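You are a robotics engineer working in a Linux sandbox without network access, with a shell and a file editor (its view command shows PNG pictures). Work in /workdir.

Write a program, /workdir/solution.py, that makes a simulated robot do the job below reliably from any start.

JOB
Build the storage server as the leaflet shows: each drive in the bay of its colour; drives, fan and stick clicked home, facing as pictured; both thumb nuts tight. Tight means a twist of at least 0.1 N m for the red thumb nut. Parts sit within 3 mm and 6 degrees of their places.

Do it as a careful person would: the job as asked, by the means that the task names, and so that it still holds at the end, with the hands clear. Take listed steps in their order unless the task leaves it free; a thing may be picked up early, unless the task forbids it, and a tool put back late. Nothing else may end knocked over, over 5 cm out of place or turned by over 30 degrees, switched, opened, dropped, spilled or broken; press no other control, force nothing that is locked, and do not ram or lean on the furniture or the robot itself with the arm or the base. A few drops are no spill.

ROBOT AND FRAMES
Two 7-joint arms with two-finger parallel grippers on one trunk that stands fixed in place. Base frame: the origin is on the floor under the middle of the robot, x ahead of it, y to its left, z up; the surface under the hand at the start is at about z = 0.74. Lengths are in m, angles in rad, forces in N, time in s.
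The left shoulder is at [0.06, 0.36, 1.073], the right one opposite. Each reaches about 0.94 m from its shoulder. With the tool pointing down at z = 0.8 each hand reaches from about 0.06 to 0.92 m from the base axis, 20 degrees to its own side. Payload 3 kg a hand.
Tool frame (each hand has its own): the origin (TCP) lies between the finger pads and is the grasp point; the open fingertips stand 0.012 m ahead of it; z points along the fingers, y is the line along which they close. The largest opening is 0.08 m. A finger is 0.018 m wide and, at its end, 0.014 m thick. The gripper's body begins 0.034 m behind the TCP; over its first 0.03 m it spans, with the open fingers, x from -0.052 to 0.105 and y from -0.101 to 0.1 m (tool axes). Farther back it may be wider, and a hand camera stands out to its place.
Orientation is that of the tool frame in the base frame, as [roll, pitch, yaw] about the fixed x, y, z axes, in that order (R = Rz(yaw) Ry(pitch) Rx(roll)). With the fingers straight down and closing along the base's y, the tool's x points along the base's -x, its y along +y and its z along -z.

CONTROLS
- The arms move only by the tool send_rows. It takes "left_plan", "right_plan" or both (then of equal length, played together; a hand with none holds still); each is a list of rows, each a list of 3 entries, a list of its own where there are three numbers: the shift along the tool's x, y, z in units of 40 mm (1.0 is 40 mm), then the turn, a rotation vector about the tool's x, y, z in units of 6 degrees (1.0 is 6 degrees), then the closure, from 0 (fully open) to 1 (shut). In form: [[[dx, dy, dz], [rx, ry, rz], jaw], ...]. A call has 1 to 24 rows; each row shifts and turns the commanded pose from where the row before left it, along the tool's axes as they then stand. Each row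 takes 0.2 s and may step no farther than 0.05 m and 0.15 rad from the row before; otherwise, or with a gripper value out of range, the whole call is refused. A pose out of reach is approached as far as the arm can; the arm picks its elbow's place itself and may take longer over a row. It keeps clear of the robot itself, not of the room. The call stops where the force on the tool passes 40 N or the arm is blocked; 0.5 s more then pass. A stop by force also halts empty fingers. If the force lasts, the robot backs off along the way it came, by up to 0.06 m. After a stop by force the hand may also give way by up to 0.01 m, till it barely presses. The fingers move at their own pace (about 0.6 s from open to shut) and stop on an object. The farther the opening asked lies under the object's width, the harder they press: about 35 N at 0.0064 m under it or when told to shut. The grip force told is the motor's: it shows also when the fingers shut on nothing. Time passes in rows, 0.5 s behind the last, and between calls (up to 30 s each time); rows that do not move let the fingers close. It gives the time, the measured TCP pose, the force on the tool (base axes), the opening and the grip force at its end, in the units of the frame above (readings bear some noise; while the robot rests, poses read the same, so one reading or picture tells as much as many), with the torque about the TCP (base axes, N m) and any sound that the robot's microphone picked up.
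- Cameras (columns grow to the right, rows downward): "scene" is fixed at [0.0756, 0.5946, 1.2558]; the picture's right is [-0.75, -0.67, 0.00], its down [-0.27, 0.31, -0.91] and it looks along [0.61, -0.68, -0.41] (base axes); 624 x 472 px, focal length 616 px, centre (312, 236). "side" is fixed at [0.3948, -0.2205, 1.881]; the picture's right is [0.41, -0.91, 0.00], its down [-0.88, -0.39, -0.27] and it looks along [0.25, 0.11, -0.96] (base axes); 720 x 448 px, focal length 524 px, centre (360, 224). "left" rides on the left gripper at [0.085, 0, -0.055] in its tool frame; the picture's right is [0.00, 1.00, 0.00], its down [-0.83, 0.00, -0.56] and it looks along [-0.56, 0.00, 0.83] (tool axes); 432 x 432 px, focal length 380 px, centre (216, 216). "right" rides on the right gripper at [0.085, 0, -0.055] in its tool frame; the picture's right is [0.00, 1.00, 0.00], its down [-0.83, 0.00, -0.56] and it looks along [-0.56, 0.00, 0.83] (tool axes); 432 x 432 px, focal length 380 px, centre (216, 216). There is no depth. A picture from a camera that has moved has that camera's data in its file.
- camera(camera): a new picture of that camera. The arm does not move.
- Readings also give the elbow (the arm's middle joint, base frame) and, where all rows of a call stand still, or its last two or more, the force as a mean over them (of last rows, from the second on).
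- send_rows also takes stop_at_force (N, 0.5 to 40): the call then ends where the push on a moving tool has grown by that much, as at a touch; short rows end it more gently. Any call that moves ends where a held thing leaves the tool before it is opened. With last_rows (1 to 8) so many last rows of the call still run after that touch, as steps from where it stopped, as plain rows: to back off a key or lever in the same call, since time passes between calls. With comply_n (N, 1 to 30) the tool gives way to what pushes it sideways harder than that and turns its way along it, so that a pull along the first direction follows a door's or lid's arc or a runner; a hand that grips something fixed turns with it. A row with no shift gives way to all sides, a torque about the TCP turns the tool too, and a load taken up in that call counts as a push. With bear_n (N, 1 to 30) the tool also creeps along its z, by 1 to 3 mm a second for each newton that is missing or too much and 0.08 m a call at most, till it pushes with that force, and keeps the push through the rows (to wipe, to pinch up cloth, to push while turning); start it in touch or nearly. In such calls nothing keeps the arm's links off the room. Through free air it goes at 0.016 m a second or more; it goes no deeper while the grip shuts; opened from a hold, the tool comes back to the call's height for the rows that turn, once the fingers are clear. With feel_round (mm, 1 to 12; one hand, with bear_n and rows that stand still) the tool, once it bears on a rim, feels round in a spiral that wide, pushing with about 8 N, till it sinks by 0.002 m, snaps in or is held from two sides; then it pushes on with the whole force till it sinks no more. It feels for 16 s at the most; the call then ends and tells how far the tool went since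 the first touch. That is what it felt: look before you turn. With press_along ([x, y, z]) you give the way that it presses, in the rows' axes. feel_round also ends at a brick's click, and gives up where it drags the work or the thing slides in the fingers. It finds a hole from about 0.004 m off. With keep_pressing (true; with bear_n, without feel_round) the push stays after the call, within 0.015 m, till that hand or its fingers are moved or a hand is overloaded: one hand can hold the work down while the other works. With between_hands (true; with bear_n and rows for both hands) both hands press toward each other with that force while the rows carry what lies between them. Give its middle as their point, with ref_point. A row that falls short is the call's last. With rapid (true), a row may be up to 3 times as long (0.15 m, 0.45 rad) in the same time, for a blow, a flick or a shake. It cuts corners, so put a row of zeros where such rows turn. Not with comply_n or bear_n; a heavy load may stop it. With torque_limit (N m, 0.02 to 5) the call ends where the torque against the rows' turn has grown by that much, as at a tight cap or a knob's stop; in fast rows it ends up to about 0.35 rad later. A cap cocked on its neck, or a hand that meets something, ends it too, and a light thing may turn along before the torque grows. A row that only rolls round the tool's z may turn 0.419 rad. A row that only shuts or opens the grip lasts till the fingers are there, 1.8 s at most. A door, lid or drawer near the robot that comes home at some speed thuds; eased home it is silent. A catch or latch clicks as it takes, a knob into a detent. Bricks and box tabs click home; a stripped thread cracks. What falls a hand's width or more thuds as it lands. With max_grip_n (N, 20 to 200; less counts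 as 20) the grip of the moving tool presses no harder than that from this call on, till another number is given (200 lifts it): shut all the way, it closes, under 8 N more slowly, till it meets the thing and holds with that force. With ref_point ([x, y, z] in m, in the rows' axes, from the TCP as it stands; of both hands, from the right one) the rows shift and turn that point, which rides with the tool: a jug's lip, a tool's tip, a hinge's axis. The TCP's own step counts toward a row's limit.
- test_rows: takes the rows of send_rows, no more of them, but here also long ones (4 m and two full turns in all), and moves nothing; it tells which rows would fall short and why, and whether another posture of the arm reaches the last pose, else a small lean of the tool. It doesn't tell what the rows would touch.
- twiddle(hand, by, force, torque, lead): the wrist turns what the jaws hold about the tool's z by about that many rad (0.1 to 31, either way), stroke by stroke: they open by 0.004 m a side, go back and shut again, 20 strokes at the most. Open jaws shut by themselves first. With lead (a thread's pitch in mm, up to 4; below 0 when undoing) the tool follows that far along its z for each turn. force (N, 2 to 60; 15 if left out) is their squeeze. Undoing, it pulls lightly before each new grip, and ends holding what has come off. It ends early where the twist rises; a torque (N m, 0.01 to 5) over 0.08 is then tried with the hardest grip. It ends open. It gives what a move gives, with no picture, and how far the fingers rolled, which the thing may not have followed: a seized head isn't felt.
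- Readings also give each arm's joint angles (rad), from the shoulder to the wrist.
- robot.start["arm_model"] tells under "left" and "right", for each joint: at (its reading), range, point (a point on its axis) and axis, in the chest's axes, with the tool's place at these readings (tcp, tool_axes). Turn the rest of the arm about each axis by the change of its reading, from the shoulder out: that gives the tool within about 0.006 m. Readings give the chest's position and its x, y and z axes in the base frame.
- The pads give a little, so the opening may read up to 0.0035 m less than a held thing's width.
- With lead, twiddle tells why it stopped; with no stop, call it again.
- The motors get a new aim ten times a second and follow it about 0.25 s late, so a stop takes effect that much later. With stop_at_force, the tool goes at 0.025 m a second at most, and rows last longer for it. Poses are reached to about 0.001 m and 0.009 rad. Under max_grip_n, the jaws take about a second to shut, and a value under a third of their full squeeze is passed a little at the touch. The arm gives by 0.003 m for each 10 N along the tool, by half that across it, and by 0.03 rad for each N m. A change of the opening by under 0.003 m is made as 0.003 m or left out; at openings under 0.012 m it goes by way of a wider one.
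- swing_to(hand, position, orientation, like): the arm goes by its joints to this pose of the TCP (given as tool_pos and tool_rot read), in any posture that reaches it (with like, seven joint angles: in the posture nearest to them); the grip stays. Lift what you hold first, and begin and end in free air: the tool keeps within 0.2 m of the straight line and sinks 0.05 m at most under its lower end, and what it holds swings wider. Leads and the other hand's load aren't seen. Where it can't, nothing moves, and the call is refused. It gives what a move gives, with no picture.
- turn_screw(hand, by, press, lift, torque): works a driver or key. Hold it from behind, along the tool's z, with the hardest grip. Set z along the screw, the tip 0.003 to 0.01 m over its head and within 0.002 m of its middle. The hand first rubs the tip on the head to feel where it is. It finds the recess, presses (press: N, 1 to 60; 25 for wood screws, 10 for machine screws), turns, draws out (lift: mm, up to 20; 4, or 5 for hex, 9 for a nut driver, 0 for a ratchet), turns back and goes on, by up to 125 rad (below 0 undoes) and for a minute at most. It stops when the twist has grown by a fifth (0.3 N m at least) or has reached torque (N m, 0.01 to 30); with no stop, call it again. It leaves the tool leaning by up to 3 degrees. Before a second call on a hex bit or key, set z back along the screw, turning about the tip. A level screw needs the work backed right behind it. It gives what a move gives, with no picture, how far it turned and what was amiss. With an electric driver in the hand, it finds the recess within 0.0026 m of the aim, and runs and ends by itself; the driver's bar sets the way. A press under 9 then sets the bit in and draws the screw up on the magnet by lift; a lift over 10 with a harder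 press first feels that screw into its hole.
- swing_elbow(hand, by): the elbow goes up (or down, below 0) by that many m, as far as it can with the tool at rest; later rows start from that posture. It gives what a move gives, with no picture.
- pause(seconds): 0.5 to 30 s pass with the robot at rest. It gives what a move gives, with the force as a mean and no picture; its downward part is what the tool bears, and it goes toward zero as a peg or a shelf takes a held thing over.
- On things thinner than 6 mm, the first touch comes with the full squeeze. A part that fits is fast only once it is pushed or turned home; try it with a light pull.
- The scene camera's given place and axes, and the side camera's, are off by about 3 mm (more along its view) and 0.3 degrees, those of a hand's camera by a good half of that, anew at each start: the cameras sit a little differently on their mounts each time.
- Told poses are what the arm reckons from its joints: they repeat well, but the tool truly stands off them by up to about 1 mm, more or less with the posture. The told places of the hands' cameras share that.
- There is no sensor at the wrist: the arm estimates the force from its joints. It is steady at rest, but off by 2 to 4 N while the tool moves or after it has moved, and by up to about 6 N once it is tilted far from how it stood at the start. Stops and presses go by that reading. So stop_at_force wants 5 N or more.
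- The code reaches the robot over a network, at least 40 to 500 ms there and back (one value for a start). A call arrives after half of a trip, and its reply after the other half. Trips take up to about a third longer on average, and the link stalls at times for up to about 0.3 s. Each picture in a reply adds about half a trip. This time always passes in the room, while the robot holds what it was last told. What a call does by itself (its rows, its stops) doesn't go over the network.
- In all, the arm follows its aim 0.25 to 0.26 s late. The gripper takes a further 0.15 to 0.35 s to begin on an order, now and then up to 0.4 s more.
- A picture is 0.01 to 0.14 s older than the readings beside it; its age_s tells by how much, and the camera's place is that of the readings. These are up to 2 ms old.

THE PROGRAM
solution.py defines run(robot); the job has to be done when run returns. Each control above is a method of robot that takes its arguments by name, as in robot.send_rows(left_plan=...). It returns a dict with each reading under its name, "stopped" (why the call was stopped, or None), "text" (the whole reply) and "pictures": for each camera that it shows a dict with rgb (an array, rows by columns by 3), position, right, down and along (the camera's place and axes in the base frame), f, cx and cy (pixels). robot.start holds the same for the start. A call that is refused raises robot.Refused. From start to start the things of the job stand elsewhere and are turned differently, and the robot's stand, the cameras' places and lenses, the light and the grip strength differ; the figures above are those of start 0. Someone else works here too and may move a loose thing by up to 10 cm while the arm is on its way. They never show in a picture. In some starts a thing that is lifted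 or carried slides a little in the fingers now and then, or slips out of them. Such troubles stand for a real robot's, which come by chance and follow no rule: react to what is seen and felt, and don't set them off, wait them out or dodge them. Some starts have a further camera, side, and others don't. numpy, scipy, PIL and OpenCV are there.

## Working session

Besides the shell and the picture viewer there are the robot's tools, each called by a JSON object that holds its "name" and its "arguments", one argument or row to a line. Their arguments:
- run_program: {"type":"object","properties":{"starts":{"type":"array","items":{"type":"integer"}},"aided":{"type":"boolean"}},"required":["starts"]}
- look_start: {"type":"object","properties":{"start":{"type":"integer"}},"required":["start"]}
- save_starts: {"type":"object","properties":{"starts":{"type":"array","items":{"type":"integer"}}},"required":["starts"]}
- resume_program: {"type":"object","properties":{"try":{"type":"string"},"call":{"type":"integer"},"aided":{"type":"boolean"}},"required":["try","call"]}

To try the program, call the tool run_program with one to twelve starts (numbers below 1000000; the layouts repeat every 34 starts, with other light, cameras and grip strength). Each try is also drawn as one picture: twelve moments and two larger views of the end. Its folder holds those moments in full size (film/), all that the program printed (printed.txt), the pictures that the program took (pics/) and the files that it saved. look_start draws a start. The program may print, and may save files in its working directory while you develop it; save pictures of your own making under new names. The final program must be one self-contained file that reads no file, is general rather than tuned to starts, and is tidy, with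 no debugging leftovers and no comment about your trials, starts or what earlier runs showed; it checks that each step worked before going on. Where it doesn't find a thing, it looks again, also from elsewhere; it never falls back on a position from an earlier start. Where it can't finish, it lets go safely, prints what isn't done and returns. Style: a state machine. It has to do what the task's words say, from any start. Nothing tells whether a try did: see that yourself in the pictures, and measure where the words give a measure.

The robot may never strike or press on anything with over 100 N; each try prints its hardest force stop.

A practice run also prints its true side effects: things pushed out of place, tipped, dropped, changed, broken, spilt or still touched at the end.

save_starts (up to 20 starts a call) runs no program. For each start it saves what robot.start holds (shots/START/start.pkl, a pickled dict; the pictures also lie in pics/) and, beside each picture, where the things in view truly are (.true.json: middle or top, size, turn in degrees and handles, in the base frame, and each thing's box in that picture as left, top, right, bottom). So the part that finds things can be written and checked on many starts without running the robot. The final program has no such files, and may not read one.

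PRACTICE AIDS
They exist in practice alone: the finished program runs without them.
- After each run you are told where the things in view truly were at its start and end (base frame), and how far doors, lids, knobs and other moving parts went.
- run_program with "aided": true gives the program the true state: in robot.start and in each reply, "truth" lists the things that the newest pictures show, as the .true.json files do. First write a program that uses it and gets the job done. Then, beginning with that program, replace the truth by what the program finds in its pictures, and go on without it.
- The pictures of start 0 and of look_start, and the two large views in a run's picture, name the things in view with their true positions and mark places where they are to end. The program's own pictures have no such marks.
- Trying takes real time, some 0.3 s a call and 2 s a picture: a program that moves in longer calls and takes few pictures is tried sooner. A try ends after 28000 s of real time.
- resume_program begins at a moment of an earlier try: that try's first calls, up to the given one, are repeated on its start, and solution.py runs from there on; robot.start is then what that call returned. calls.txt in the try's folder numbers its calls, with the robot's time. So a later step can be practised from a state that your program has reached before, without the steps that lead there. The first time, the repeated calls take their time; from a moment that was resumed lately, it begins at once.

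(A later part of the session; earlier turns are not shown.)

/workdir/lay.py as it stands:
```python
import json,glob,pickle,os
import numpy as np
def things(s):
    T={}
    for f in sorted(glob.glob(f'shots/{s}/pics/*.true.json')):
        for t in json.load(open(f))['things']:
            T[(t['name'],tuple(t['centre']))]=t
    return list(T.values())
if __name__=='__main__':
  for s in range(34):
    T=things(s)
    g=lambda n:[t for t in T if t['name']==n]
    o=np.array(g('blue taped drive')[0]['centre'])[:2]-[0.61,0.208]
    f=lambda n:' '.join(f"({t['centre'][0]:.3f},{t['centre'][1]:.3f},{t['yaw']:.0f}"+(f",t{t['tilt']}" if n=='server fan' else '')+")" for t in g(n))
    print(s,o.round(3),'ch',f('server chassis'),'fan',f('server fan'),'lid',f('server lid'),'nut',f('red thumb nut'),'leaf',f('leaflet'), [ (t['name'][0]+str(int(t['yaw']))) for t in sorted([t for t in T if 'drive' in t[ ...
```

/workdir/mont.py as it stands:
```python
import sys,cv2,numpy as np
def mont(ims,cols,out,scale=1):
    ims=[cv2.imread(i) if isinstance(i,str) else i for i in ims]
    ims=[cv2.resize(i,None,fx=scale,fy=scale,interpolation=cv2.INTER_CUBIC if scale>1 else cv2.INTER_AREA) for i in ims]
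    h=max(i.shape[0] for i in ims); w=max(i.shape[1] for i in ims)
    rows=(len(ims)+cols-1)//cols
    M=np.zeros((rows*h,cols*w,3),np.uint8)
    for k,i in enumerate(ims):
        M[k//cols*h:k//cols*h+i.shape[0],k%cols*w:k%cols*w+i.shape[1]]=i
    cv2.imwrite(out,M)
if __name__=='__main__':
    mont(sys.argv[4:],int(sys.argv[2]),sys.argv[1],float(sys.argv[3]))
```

```bash
cd /workdir && cat src/d_shapes.py dev.py t10.py ex6.py
```

```text
# ---------------------------------------------------------------- the things

def finger_shape(opening):
    """The edges of both fingers that the hand's own camera sees."""
    lines = [((9, 1.5, 9.2), (9, 14, 9.2)), ((9, 9.3, -6.1), (9, 9.3, 9.2)), ((9, 14.35, -6.1), (9, 14.35, 9.2)),
             ((9, 0, -6.1), (9, 9, -6.1)), ((9, 8.2, -6.1), (-8.4, 8.2, -6.1)), ((-8.4, 0, -6.1), (-8.4, 8, -6.1)),
             ((9, -0.1, -6.1), (9, -0.1, 0.5)), ((9, -0.1, -6.1), (2.5, -0.1, -6.1)),
             ((-8.4, -0.1, -6.1), (-2.5, -0.1, -6.1)), ((9, 16.2, -7), (10, 22.6, -18))]
    shape = Shape()
    for ends, sign in itertools.product(lines, (-1, 1)):
        shape.line(*(np.add(ends, [0, opening / 2 / MM, 0]) * [1, sign, 1]), (0.7, 0, -0.7), "any")
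    return shape


DECK = 28
BAYS = {"blue": 48, "green": 16, "yellow": -16, "red": -48}
GROOVE_Y, FAN_X, FILTER_X, POST_X, PORT = 53, 87, -85, 117, (85, -79)
POST_TOP, STUD_TOP, LID_THICKNESS = 132.5, 144, 3


def chassis_shape():
    shape = Shape()
    shape.box((-130, 130), (-94.2, 65.9), (0, DECK), "light", trim=9)
    for colour, x in BAYS.items():
        shape.pocket(x, 0, (11.1, 38.6), (DECK, 62), 3.3, colour, colour)
    for sign in (-1, 1):
        shape.pocket(0, sign * GROOVE_Y, (103.4, 4.8), (DECK, 44), 2.2, "dark", "dark")
        shape.cylinder(sign * POST_X, 0, (DECK, POST_TOP), 5.4, "light")
        shape.cylinder(sign * POST_X, 0, (POST_TOP, STUD_TOP), 2.4, "light")
    shape.pocket(FAN_X, 0, (15.9, 43.5), (DECK, 44), 3, "dark", "any")
    shape.pocket(FILTER_X, 0, (6.3, 43.5), (DECK, 46), 2.6, "dark", "dark")
    shape.pocket(*PORT, (9.4, 5.65), (DECK, 37), 3.1, "any", "any")
    return shape


def drive_shape(colour):
    shape = Shape(lean=0.7 * DEG)
    shape.box((-7.5, 7.5), (-35, 35), (0, 100), "light")
    shape.box((-7.7, 7.7), (-35.2, -5.3), (86, 100.2), colour)
    return shape


def fan_shape():
    shape = Shape(lean=3 * DEG)
    shape.box((-12.5, 12.5), (-40, 40), (0, 80), "dark")
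    shape.disc((12.8, 0, 40), 13.9, "light", axis=0)
    shape.disc((-12.8, 0, 40), 13.9, "dark", axis=0, sign=-1)
    for x, y, z in itertools.product((-1, 1), repeat=3):
        shape.disc((12.8 * x, 35.6 * y, 40 + 35.6 * z), 3, "any", axis=0, sign=x)
    return shape


def filter_shape():
    shape = Shape(lean=1 * DEG)
    shape.box((-3, 3), (-40, 40), (0, 96), "orange")
    shape.spots = shape.spots[np.abs(shape.spots[:, 3]) < 0.5]
    for sign in (-1, 1):
        shape.face([(-3, 3), (-33.7, 33.7), (7, 79)], 0, sign, "dark")
        shape.add_spots(np.array([(3 * sign, y, 88) for y in (-30, -10, 10, 30)]), (sign, 0, 0), "orange")
    return shape


def panel_shape():
    shape = Shape(lean=1.2 * DEG)
    shape.box((-100, 100), (-1.5, 1.5), (0, 102), "any", clear=True)
    return shape


def lid_shape():
    shape = Shape()
    shape.box((-129, 129), (-58, 58), (0, LID_THICKNESS), "dark")
    shape.box((-45, 45), (-8, 8), (16, 28), "light", bevel=1.7)
    for sign in (-1, 1):
        shape.box(sorted((33 * sign, 45 * sign)), (-8, 8), (LID_THICKNESS, 16), "light")
        shape.disc((POST_X * sign, 0, LID_THICKNESS), 2.8, "any")
        for y in (24, 32, 40, 48):
            shape.face([(-80, 80), (sign * y - 1.5, sign * y + 1.5), (0, LID_THICKNESS + 0.1)], 2, 1, "any")
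    return shape


def nut_shape():
    shape = Shape()
    shape.cylinder(0, 0, (0, 14.6), 8.8, "red")
    return shape


def stick_shape():
    shape = Shape(lean=1.5 * DEG)
    shape.box((-9, 9), (-4.5, 4.5), (12, 42), "purple", bevel=1.7)
    shape.box((-6, 6), (-2.25, 2.25), (0, 12), "any")
    return shape


def plate_shape(x, y):
    """A beige plate, with the bare bench round it."""
    shape = Shape()
    shape.box(x, y, (0, 4), "beige")
    for inset, colour in ((6, "beige"), (-8, "bench")):
        corners = np.array([(x[0] + inset, y[0] + inset, 4), (x[1] - inset, y[0] + inset, 4),
                            (x[1] - inset, y[1] - inset, 4), (x[0] + inset, y[1] - inset, 4)])
        shape.add_spots(np.linspace(corners, np.roll(corners, 1, 0), 6, endpoint=False).reshape(-1, 3), UP, colour)
    return shape


RACK_FAN_SLOT = (54.5, 115)
PANEL_SLOTS = (-24, 24)


def rack_shape():
    shape = plate_shape((-100, 95), (-50, 171))
    for x in (-70.5, -23.5, 23.5, 70.5):
        shape.pocket(x, 0, (11.1, 38.6), (4, 24), 2.8, "any", "any")
    shape.pocket(-10.5, 115, (6.5, 43.5), (4, 22), 2.8, "any", "any")
    shape.pocket(*RACK_FAN_SLOT, (15.9, 43.5), (4, 16), 2.8, "any", "any")
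    shape.pocket(-70.5, 100, (9.4, 5.65), (4, 12), 2.8, "any", "any")
    return shape


def panel_rack_shape():
    shape = plate_shape((-119, 119), (-49, 49))
    for y in PANEL_SLOTS:
        shape.pocket(0, y, (103.5, 4.8), (4, 20), 2.8, "any", "any")
    return shape


def leaflet_shape():
    """The leaning face, with its bottom edge along x, and the room behind it."""
    shape = Shape()
    depth, height = 170, 265
    normal = unit(np.array([0, -height, depth]))
    shape.quad([(-210, 0, 3), (210, 0, 3), (210, depth, height), (-210, depth, height)], normal, "beige")
    for y, z, colour in ((5, 10, "beige"), (-10, 0, "bench")):
        shape.add_spots(np.linspace((-200, y, z), (200, y, z), 20), UP, colour)
    for sign in (-1, 1):
        shape.add_spots(np.linspace((200 * sign, 5, 10), (200 * sign, 60, 96), 6), normal, "beige")
        shape.add_spots(np.linspace((225 * sign, 0, 0), (225 * sign, 20, 0), 4), UP, "bench")
    lean = turn(x=-np.arctan2(depth, height))
    shape.solid = shape.opaque = Boxes.spanning([(-210, 210), (0.5, 120), (-60, np.hypot(depth, height))]).at(lean)
    return shape
"""offline helpers"""
import glob,pickle,sys,time,json
_src=''.join(open(f).read() for f in sorted(glob.glob('/workdir/src/[a-y]_*.py')))
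exec(compile(_src,'all','exec'))
np.set_printoptions(precision=2,suppress=True,linewidth=180)
def load(f): return pickle.load(open(f,'rb'))
def toolof(p):
    return frame(p['position'],np.transpose([p['right'],p['down'],p['along']]))@inverse(CAMERA)
def mkview(p,offset=(0,0,0),gap=0.08):
    T=toolof(p)
    v=View(p,T[:3,:3]@np.array(offset,float),finger_boxes(gap).grown(0.002).at(T)); v.rgb=p['rgb']; v.tool=T
    return v
def overlay(v,items,scale=2,gamma=0.7,others=None):
    im=cv2.resize(np.ascontiguousarray(v.rgb[:,:,::-1]),None,fx=scale,fy=scale,interpolation=cv2.INTER_CUBIC)
    im=(255*(im/255.)**gamma).astype(np.uint8)
    allb=Boxes.joined([s.opaque.at(p) for s,p in items]+([others] if others is not None else []))
    for shape,pose in items:
        e=shape.edges
        P=place(pose,e[:,:3]);T=e[:,3:6]@pose[:3,:3].T;N=e[:,6:9]@pose[:3,:3].T
        te=unit(v.eye-P);N=np.where(e[:,10:]>0,te,N);P=P+e[:,10:]*unit(np.cross(T,te))
        sh=v.shows(P,N,allb)
        a=v.project(P[sh])[0];b=unit(v.project(P[sh]+MM*T[sh])[0]-a)
        for p,t in zip(a,b):
            q=(p+0.5)*scale-0.5
            cv2.line(im,tuple(np.rint((q-2*t)*16).astype(int)),tuple(np.rint((q+2*t)*16).astype(int)),(255,0,255),1,cv2.LINE_AA,4)
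    return im
from mont import mont
def crop(rgb,x0,y0,x1,y1,s=5,gamma=0.6):
    im=cv2.resize(np.ascontiguousarray(rgb[y0:y1,x0:x1,::-1]),None,fx=s,fy=s,interpolation=cv2.INTER_CUBIC); return (255*(im/255.)**gamma).astype(np.uint8)
import re
_m=re.search(r'def edge_evidence.*?\n    return .*?\n',_src,re.S).group(0)
exec(re.sub(r'\n    return .*\n','\n    return locals()\n',_m).replace('def edge_evidence','def evidence_locals'))
def silh(shape,pose,view):
    e=shape.edges; P=place(pose,e[:,:3]); T=e[:,3:6]@pose[:3,:3].T
    return P+e[:,10:]*unit(np.cross(T,unit(view.eye-P)))
def bundle(make,par,free,obs,poses,sig,iters=12,psig=3.0,verbose=True,start=3.0):
    """obs: list of (view,key,arg,others); object pose = poses[key] (about own frame, sig[key]) ; shape=make(par,arg).
    key may be a tuple of keys -> product of poses"""
    par=dict(par); par0=dict(par); keys=list(poses); d={k:np.zeros(6) for k in keys}; n=len(free)+6*len(keys)
    def P(ks,dd):
        T=np.eye(4)
        for k in ks: T=T@poses[k]@twist(dd[k]*sig[k])
        return T
    for it in range(iters):
        s2=max(1.0,start*0.7**it)**2*1.2
        H=np.zeros((n,n)); b=np.zeros(n); tot=0;cnt=0;rms=[]
        cache={}
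        for v,ks,arg,others in obs:
            if arg not in cache: cache[arg]=[make(par,arg)]+[make({**par,f:par[f]+0.01},arg) for f in free]
            sh=cache[arg]; T=P(ks,d)
            L=evidence_locals(sh[0],T,v,others,T,np.zeros(6))
            shown=L['shown']; out=L['outward']
            if not shown.any(): continue
            pl=np.take_along_axis(L['places'],L['best'],1); w=np.take_along_axis(L['weights'],L['best'],1)
            pull=w*np.exp(-pl**2/s2); pull*=pull/(pull.sum(1,keepdims=True)+1e-9)
            W=pull.sum(1); r=(pull*pl).sum(1)/(W+1e-9)
            J=np.zeros((len(W),n)); base=L['pixels']
            for i,s in enumerate(sh[1:]):
                if len(s.edges)==len(sh[0].edges): J[:,i]=((v.project(silh(s,T,v)[shown])[0]-base)*out).sum(1)/0.01
            for k in ks:
                for j in range(6):
                    dd=dict(d); dd[k]=d[k]+0.01*np.eye(6)[j]
                    J[:,len(free)+6*keys.index(k)+j]=((v.project(silh(sh[0],P(ks,dd),v)[shown])[0]-base)*out).sum(1)/0.01
            H+=(J.T*W)@J; b+=J.T@(W*r); tot+=W.sum(); cnt+=len(W); rms.append((W*r*r).sum())
        pr=np.r_[np.full(len(free),1/psig**2),np.ones(6*len(keys))]
        x=np.r_[[par[f]-par0[f] for f in free],np.concatenate([d[k] for k in keys])]
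        H+=np.diag(pr); st=np.linalg.solve(H,b-pr*x)
        for i,f in enumerate(free): par[f]+=st[i]
        for i,k in enumerate(keys): d[k]=d[k]+st[len(free)+6*i:][:6]
    sd=np.sqrt(np.diag(np.linalg.inv(H)))
    if verbose:
        print('share %.3f rms %.2f'%(tot/cnt,np.sqrt(sum(rms)/tot)))
        print('  '.join(f'{f}={par[f]:.2f}±{sd[i]:.2f}' for i,f in enumerate(free)))
    return par,{k:poses[k]@twist(d[k]*sig[k]) for k in keys},{k:d[k]*sig[k] for k in keys}
def calib(ps):
    vs=[]
    for p in ps:
        q=dict(p); q['position']=CAMERA[:3,3]
        for j,n in enumerate(('right','down','along')): q[n]=CAMERA[:3,j]
        vs.append(View(q,np.zeros(3),Boxes()))
    T,sh=fit(finger_shape(ps[0].get('gap',0.08)),np.eye(4),vs,Boxes(),CAMERA,[1.5*MM,1.5*MM,3*MM,0.01*DEG,0.01*DEG,0.01*DEG])
    return -T[:3,3],sh
from dev import *
import lay
B=shift(z=BENCH_Z); RK=shift(z=BENCH_Z+0.004)
flat=lambda s:shift(z=BENCH_Z+0.0135)@turn(y=-s*np.pi/2)@shift(z=-0.04)
SPEC=[('chassis',chassis_shape(),'green',[B],'server chassis')]+[(c,drive_shape(c),c,[RK],c+' taped drive') for c in BAYS]+[('filter',filter_shape(),'orange',[RK],'dust filter'),('stick',stick_shape(),'purple',[RK],'purple boot stick'),
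 ('lid',lid_shape(),'dark',[B],'server lid'),('rack',rack_shape(),'beige',[B],None),('prack',panel_rack_shape(),'beige',[B],None),('leaflet',leaflet_shape(),'beige',[B],'leaflet'),('fan',fan_shape(),'dark',[flat(1),flat(-1),RK],'server fan'),('nut',nut_shape(),'red',[B],'red thumb nut'),('nut2',nut_shape(),'red',[B],'red thumb nut')]
def views(s):
    vs=[]
    for side in SIDES:
        ps=[load(f'runs/011_start{s}/{side}{i}.pkl') for i in (0,1)]
        off,q=calib(ps[:1])
        vs+=[mkview(p,off,p['gap']) for p in ps]
    return vs
if __name__=='__main__':
  for s in map(int,sys.argv[1:]):
    vs=views(s); found={}; T=lay.things(s); line=f'{s}: '
    for name,sh,col,rests,tn in SPEC:
        t=time.time()
        oth=Boxes.joined([a.opaque.at(b) for a,b in found.values()])
        pose,mark=find(sh,col,rests,vs,oth); found[name]=(sh,pose)
        c=sh.middle(pose)[:3,3]; e=[np.linalg.norm(c-t_['centre'])*1000 for t_ in T if t_['name']==tn]
        line+=f'{name} {mark:.2f} '+(f'e{min(e):.1f}' if e else f'({pose[0,3]:.3f},{pose[1,3]:.3f},{heading(pose)/DEG:.0f})')+f' {time.time()-t:.1f}s | '
    print(line)
    mont([overlay(v,list(found.values()),2) for v in vs],2,f'tmp/s{s}.png')

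import pickle
def run(robot):
    link=Link(robot); arms={s:Arm(link,s) for s in SIDES}
    def campose(x,y,z,lean=0):
        return shift(x,y,z)@turn(y=-lean)@frame(rotation=np.transpose([[0,-1,0],[-1,0,0],[0,0,-1]]))@inverse(CAMERA)
    for side,sg,ys in (('left',1,(0.32,0.05)),('right',-1,(-0.45,-0.2))):
        a=arms[side]
        p=a.pose; g=p.copy(); g[:3,3]=[0.5,sg*0.42,1.15]
        print(a.glide(g,0.045))
    for side,sg,ys in (('left',1,(0.32,0.05)),('right',-1,(-0.45,-0.2))):
        a=arms[side]
        a.opening=0.05
        for k,y in enumerate(ys):
            g=campose(0.70,y,1.29,5*DEG)
            path=a.chain.between(a.pose,g,0.045)
            q,s=a.chain.solve(path)
            print(side,len(path),s.max(),q[-1].round(2),a.follow(path),a.reading('joint angles'),apart(a.pose,g),link.readings['t'])
            r=link.call('camera',camera=side); p=r['pictures'][side]; p['gap']=a.gap; p['tool']=a.pose
            pickle.dump(p,open(f'{side}{k}.pkl','wb'))
            a.opening=0.08
        print(a.glide(campose(0.5,sg*0.45,1.29),0.045))
```

```bash
cd /workdir && python t10.py 0 && cat lay.py mont.py
```

```text
0: chassis 0.68 e0.6 6.4s | blue 0.74 e1.5 0.6s | green 0.72 e1.7 0.7s | yellow 0.71 e2.3 0.7s | red 0.79 e2.0 0.6s | filter 0.68 e1.7 0.7s | stick 0.43 e1.4 0.5s | lid 0.78 e1.3 2.0s | rack 0.38 (0.669,0.112,-91) 2.7s | prack 0.46 (0.715,0.084,0) 2.0s | leaflet 0.40 (1.171,-0.307,1) 0.4s | fan 0.56 e772.9 1.4s | nut 0.91 e1.0 0.2s | nut2 0.91 e1.0 0.3s | 
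import json,glob,pickle,os
import numpy as np
def things(s):
    T={}
    for f in sorted(glob.glob(f'shots/{s}/pics/*.true.json')):
        for t in json.load(open(f))['things']:
            T[(t['name'],tuple(t['centre']))]=t
    return list(T.values())
if __name__=='__main__':
  for s in range(34):
    T=things(s)
    g=lambda n:[t for t in T if t['name']==n]
    o=np.array(g('blue taped drive')[0]['centre'])[:2]-[0.61,0.208]
    f=lambda n:' '.join(f"({t['centre'][0]:.3f},{t['centre'][1]:.3f},{t['yaw']:.0f}"+(f",t{t['tilt']}" if n=='server fan' else '')+")" for t in g(n))
    print(s,o.round(3),'ch',f('server chassis'),'fan',f('server fan'),'lid',f('server lid'),'nut',f('red thumb nut'),'leaf',f('leaflet'), [ (t['name'][0]+str(int(t['yaw']))) for t in sorted([t for t in T if 'drive' in t['name']],key=lambda t:t['centre'][1])])
import sys,cv2,numpy as np
def mont(ims,cols,out,scale=1):
    ims=[cv2.imread(i) if isinstance(i,str) else i for i in ims]
    ims=[cv2.resize(i,None,fx=scale,fy=scale,interpolation=cv2.INTER_CUBIC if scale>1 else cv2.INTER_AREA) for i in ims]
    h=max(i.shape[0] for i in ims); w=max(i.shape[1] for i in ims)
    rows=(len(ims)+cols-1)//cols
    M=np.zeros((rows*h,cols*w,3),np.uint8)
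    for k,i in enumerate(ims):
        M[k//cols*h:k//cols*h+i.shape[0],k%cols*w:k%cols*w+i.shape[1]]=i
    cv2.imwrite(out,M)
if __name__=='__main__':
    mont(sys.argv[4:],int(sys.argv[2]),sys.argv[1],float(sys.argv[3]))
```

View /workdir/start0/pics/000_scene.png

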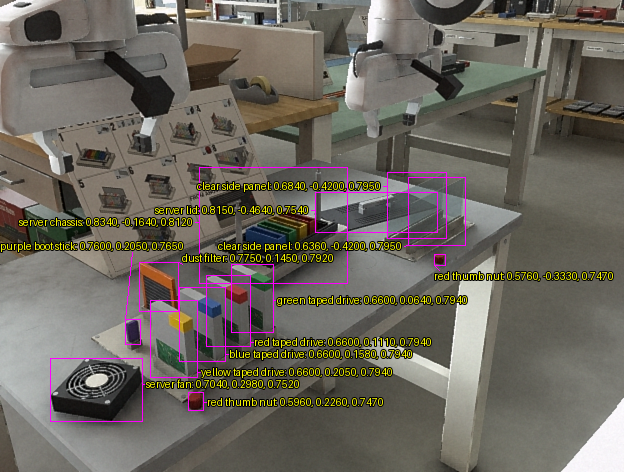

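View /workdir/tmp/s0.png

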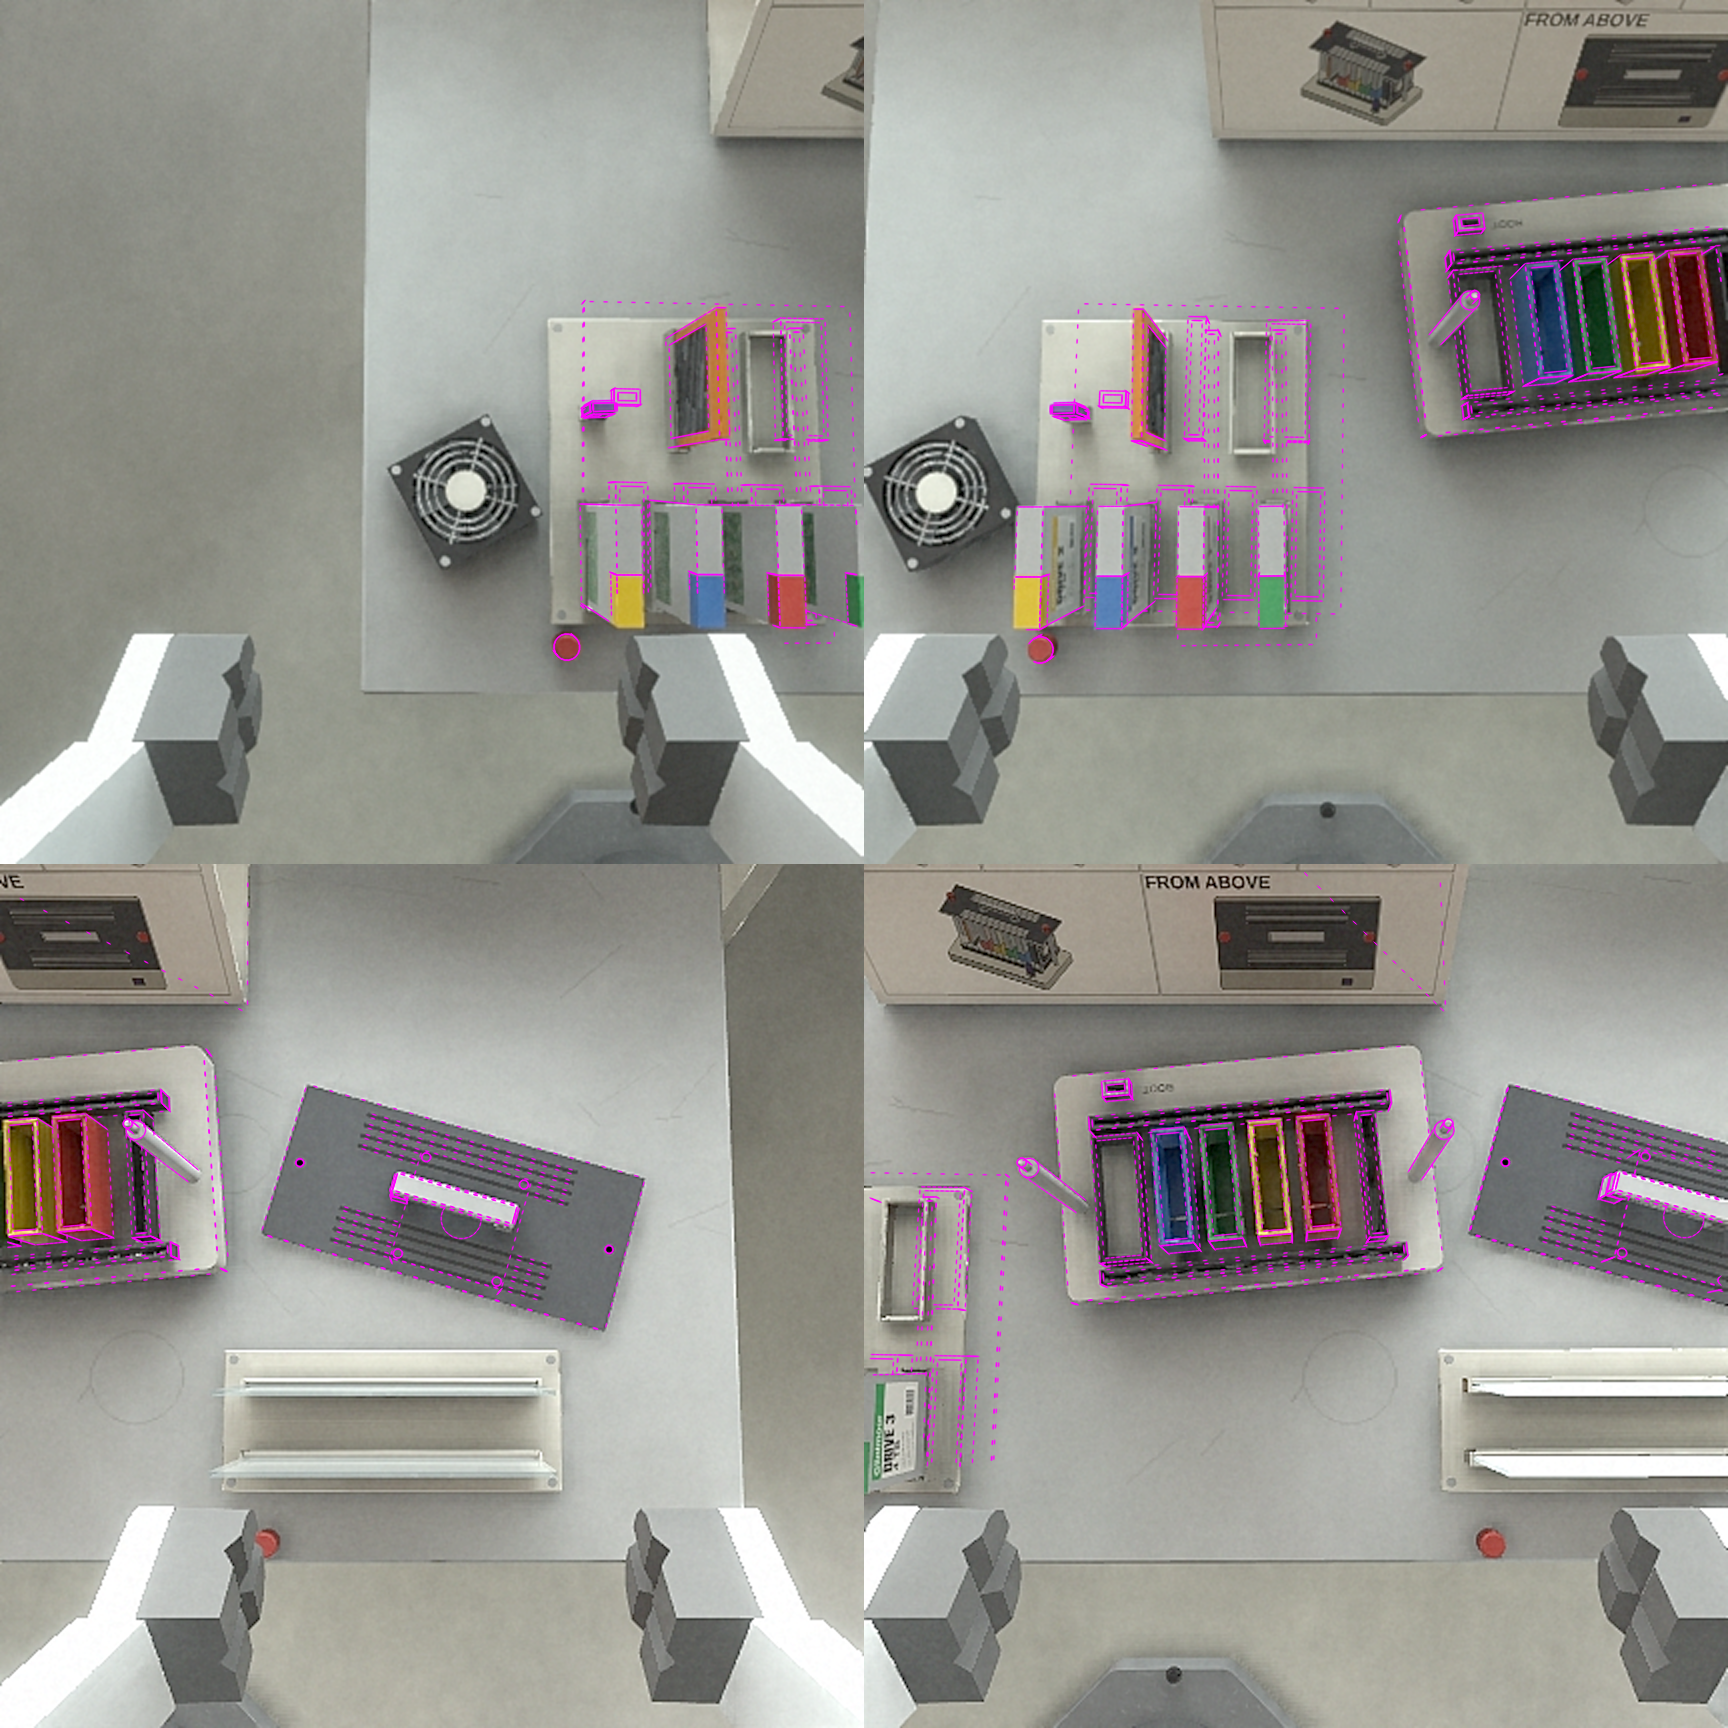

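```bash
cd /workdir && python lay.py
```

```text
0 [ 0.05 -0.05] ch (0.834,-0.164,95) fan (0.704,0.298,-61,t90) lid (0.815,-0.464,74) nut (0.596,0.226,-63) (0.576,-0.333,96) leaf  ['g-90', 'r-90', 'b-90', 'y-90']
1 [ 0.05 -0.05] ch (0.779,-0.148,77) fan (0.870,0.235,20,t87) lid (0.828,-0.446,-83) nut (0.642,-0.254,55) (0.578,0.175,-21) leaf  ['g-90', 'r-90', 'b-90', 'y-90']
2 [0.   0.05] ch (0.726,-0.040,-89) fan (0.580,-0.110,-117,t90) lid (0.794,-0.335,-105) nut (0.608,0.088,121) (0.848,-0.085,101) leaf  ['g-90', 'r-90', 'b-90', 'y-90']
3 [0. 0.] ch (0.683,-0.069,-92) fan (0.843,0.198,-90,t90) lid (0.786,-0.403,-108) nut (0.836,-0.014,153) (0.548,0.043,9) leaf  ['g-90', 'r-90', 'b-90', 'y-90']
4 [ 0.  -0.1] ch (0.719,-0.184,101) fan (0.840,0.027,35,t90) lid (0.756,-0.487,83) nut (0.563,-0.103,97) (0.557,-0.208,96) leaf  ['g-90', 'r-90', 'b-90', 'y-90']
5 [ 0.05 -0.05] ch (0.754,-0.110,-90) fan (0.860,0.242,27,t92) lid (0.914,-0.437,178) nut (0.620,-0.025,-156) (0.897,-0.120,-46) leaf  ['g-90', 'r-90', 'b-90', 'y-90']
6 [0.  0.1] ch (0.684,0.045,-90) fan (0.788,0.384,37,t95) lid (0.805,-0.320,-25) nut (0.668,-0.121,130) (0.828,0.136,-39) leaf  ['g-90', 'r-90', 'b-90', 'y-90']
7 [0. 0.] ch (0.729,-0.085,110) fan (0.841,0.346,177,t90) lid (0.825,-0.466,-27) nut (0.556,0.047,-138) (0.582,-0.015,72) leaf  ['g-90', 'r-90', 'b-90', 'y-90']
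8 [0.  0.1] ch (0.714,0.038,-90) fan (0.871,0.115,146,t90) lid (0.799,-0.352,105) nut (0.595,-0.010,-95) (0.590,-0.114,-36) leaf  ['g-90', 'r-90', 'b-90', 'y-90']
9 [0.05 0.  ] ch (0.723,-0.067,-85) fan (0.844,0.324,48,t87) lid (0.837,-0.424,-101) nut (0.593,0.005,-170) (0.573,-0.397,11) leaf  ['g-90', 'r-90', 'b-90', 'y-90']
10 [0.   0.05] ch (0.750,-0.020,-86) fan (0.886,0.351,80,t90) lid (0.777,-0.313,-87) nut (0.530,0.214,121) (0.623,-0.029,-173) leaf  ['g-90', 'r-90', 'b-90', 'y-90']
11 [0.   0.05] ch (0.733,-0.015,-90) fan (0.803,0.354,42,t87) lid (0.842,-0.426,-179) nut (0.575,0.111,55) (0.569,-0.114,-176) leaf (0.959,0.020,-91) ['g-90', 'r-90', 'b-90', 'y-90']
12 [0.   0.05] ch (0.717,-0.003,20) fan (0.581,0.381,90,t92) lid (0.758,-0.386,86) nut (0.545,-0.264,103) (0.846,0.209,89) leaf  ['g-90', 'r-90', 'b-90', 'y-90']
13 [0. 0.] ch (0.759,-0.088,-100) fan (0.634,0.341,143,t90) lid (0.871,-0.400,0) nut (0.827,0.100,107) (0.581,-0.138,-171) leaf  ['g-90', 'r-90', 'b-90', 'y-90']
14 [0.   0.05] ch (0.728,-0.041,-85) fan (0.827,0.153,-10,t90) lid (0.789,-0.357,74) nut (0.565,-0.147,-124) (0.530,-0.316,80) leaf  ['g-90', 'r-90', 'b-90', 'y-90']
15 [ 0.   -0.05] ch (0.737,-0.162,-174) fan (0.577,-0.016,173,t90) lid (0.790,-0.422,-103) nut (0.683,-0.008,12) (0.670,-0.370,-161) leaf  ['g-90', 'r-90', 'b-90', 'y-90']
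16 [0.05 0.  ] ch (0.790,-0.085,59) fan (0.775,0.130,-90,t0) lid (0.796,-0.449,84) nut (0.877,0.122,161) (0.598,-0.416,121) leaf  ['g-90', 'r-90', 'b-90', 'y-90']
17 [ 0.05 -0.1 ] ch (0.753,-0.174,171) fan (0.668,0.239,90,t88) lid (0.823,-0.546,99) nut (0.882,-0.329,-138) (0.578,-0.145,46) leaf  ['g-90', 'r-90', 'b-90', 'y-90']
18 [ 0.05 -0.05] ch (0.798,-0.131,-81) fan (0.622,-0.126,-50,t90) lid (0.900,-0.481,142) nut (0.619,-0.004,-24) (0.641,-0.053,25) leaf  ['g-90', 'r-90', 'b-90', 'y-90']
19 [0. 0.] ch (0.734,-0.096,-103) fan (0.807,0.223,0,t87) lid (0.774,-0.392,96) nut (0.598,-0.184,-20) (0.548,-0.203,-115) leaf  ['g-90', 'r-90', 'b-90', 'y-90']
20 [ 0.   -0.05] ch (0.670,-0.123,-103) fan (0.610,0.263,90,t90) lid (0.906,-0.515,18) nut (0.796,0.129,99) (0.534,-0.252,-178) leaf  ['g-90', 'r-90', 'b-90', 'y-90']
21 [0.05 0.  ] ch (0.755,-0.063,-100) fan (0.888,0.224,-128,t90) lid (0.822,-0.377,-85) nut (0.604,-0.067,53) (0.892,-0.118,-8) leaf  ['g-90', 'r-90', 'b-90', 'y-90']
22 [0.05 0.  ] ch (0.768,-0.080,-90) fan (0.626,0.038,77,t90) lid (0.821,-0.437,-71) nut (0.895,-0.216,-131) (0.625,-0.150,166) leaf  ['g-90', 'r-90', 'b-90', 'y-90']
23 [ 0.05 -0.05] ch (0.805,-0.115,-78) fan (0.623,0.271,91,t93) lid (0.927,-0.489,39) nut (0.618,-0.014,-152) (0.656,-0.229,2) leaf  ['g-90', 'r-90', 'b-90', 'y-90']
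24 [0.   0.05] ch (0.725,-0.037,-97) fan (0.800,0.288,0,t93) lid (0.867,-0.388,-17) nut (0.822,0.149,25) (0.546,-0.408,57) leaf (0.974,-0.036,-95) ['g-90', 'r-90', 'b-90', 'y-90']
25 [0.05 0.  ] ch (0.827,-0.084,-85) fan (0.648,-0.060,-135,t90) lid (0.861,-0.382,-98) nut (0.655,0.023,-16) (0.647,-0.200,-100) leaf  ['g-90', 'r-90', 'b-90', 'y-90']
26 [0.   0.05] ch (0.702,-0.036,-93) fan (0.686,0.384,90,t91) lid (0.800,-0.345,87) nut (0.853,0.108,-140) (0.843,0.065,117) leaf (1.005,-0.067,-87) ['g-90', 'r-90', 'b-90', 'y-90']
27 [0. 0.] ch (0.718,-0.080,-90) fan (0.565,0.014,-130,t90) lid (0.764,-0.413,-87) nut (0.573,-0.138,-111) (0.840,-0.137,97) leaf (0.990,-0.169,-84) ['g-90', 'r-90', 'b-90', 'y-90']
28 [0.  0.1] ch (0.629,0.017,89) fan (0.812,0.078,-91,t90) lid (0.826,-0.362,-50) nut (0.541,0.178,136) (0.785,-0.033,-99) leaf  ['g-90', 'r-90', 'b-90', 'y-90']
29 [0. 0.] ch (0.694,-0.037,-21) fan (0.829,0.142,0,t88) lid (0.865,-0.447,-12) nut (0.562,-0.209,121) (0.525,-0.287,-178) leaf  ['g-90', 'r-90', 'b-90', 'y-90']
30 [ 0.05 -0.05] ch (0.817,-0.143,-94) fan (0.573,0.248,-180,t85) lid (0.876,-0.498,64) nut (0.663,-0.137,78) (0.609,-0.182,57) leaf  ['g-90', 'r-90', 'b-90', 'y-90']
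31 [ 0.05 -0.05] ch (0.732,-0.128,-83) fan (0.657,0.262,90,t93) lid (0.940,-0.491,-4) nut (0.597,-0.215,59) (0.875,-0.182,-102) leaf  ['g-90', 'r-90', 'b-90', 'y-90']
32 [ 0.05 -0.05] ch (0.751,-0.122,-98) fan (0.641,0.308,173,t90) lid (0.847,-0.482,-90) nut (0.781,-0.300,63) (0.603,-0.224,149) leaf  ['g-90', 'r-90', 'b-90', 'y-90']
33 [ 0.   -0.05] ch (0.760,-0.137,-76) fan (0.810,0.246,5,t93) lid (0.767,-0.461,-85) nut (0.588,-0.232,-69) (0.577,-0.116,57) leaf (0.989,-0.208,-89) ['g-90', 'r-90', 'b-90', 'y-90']
```

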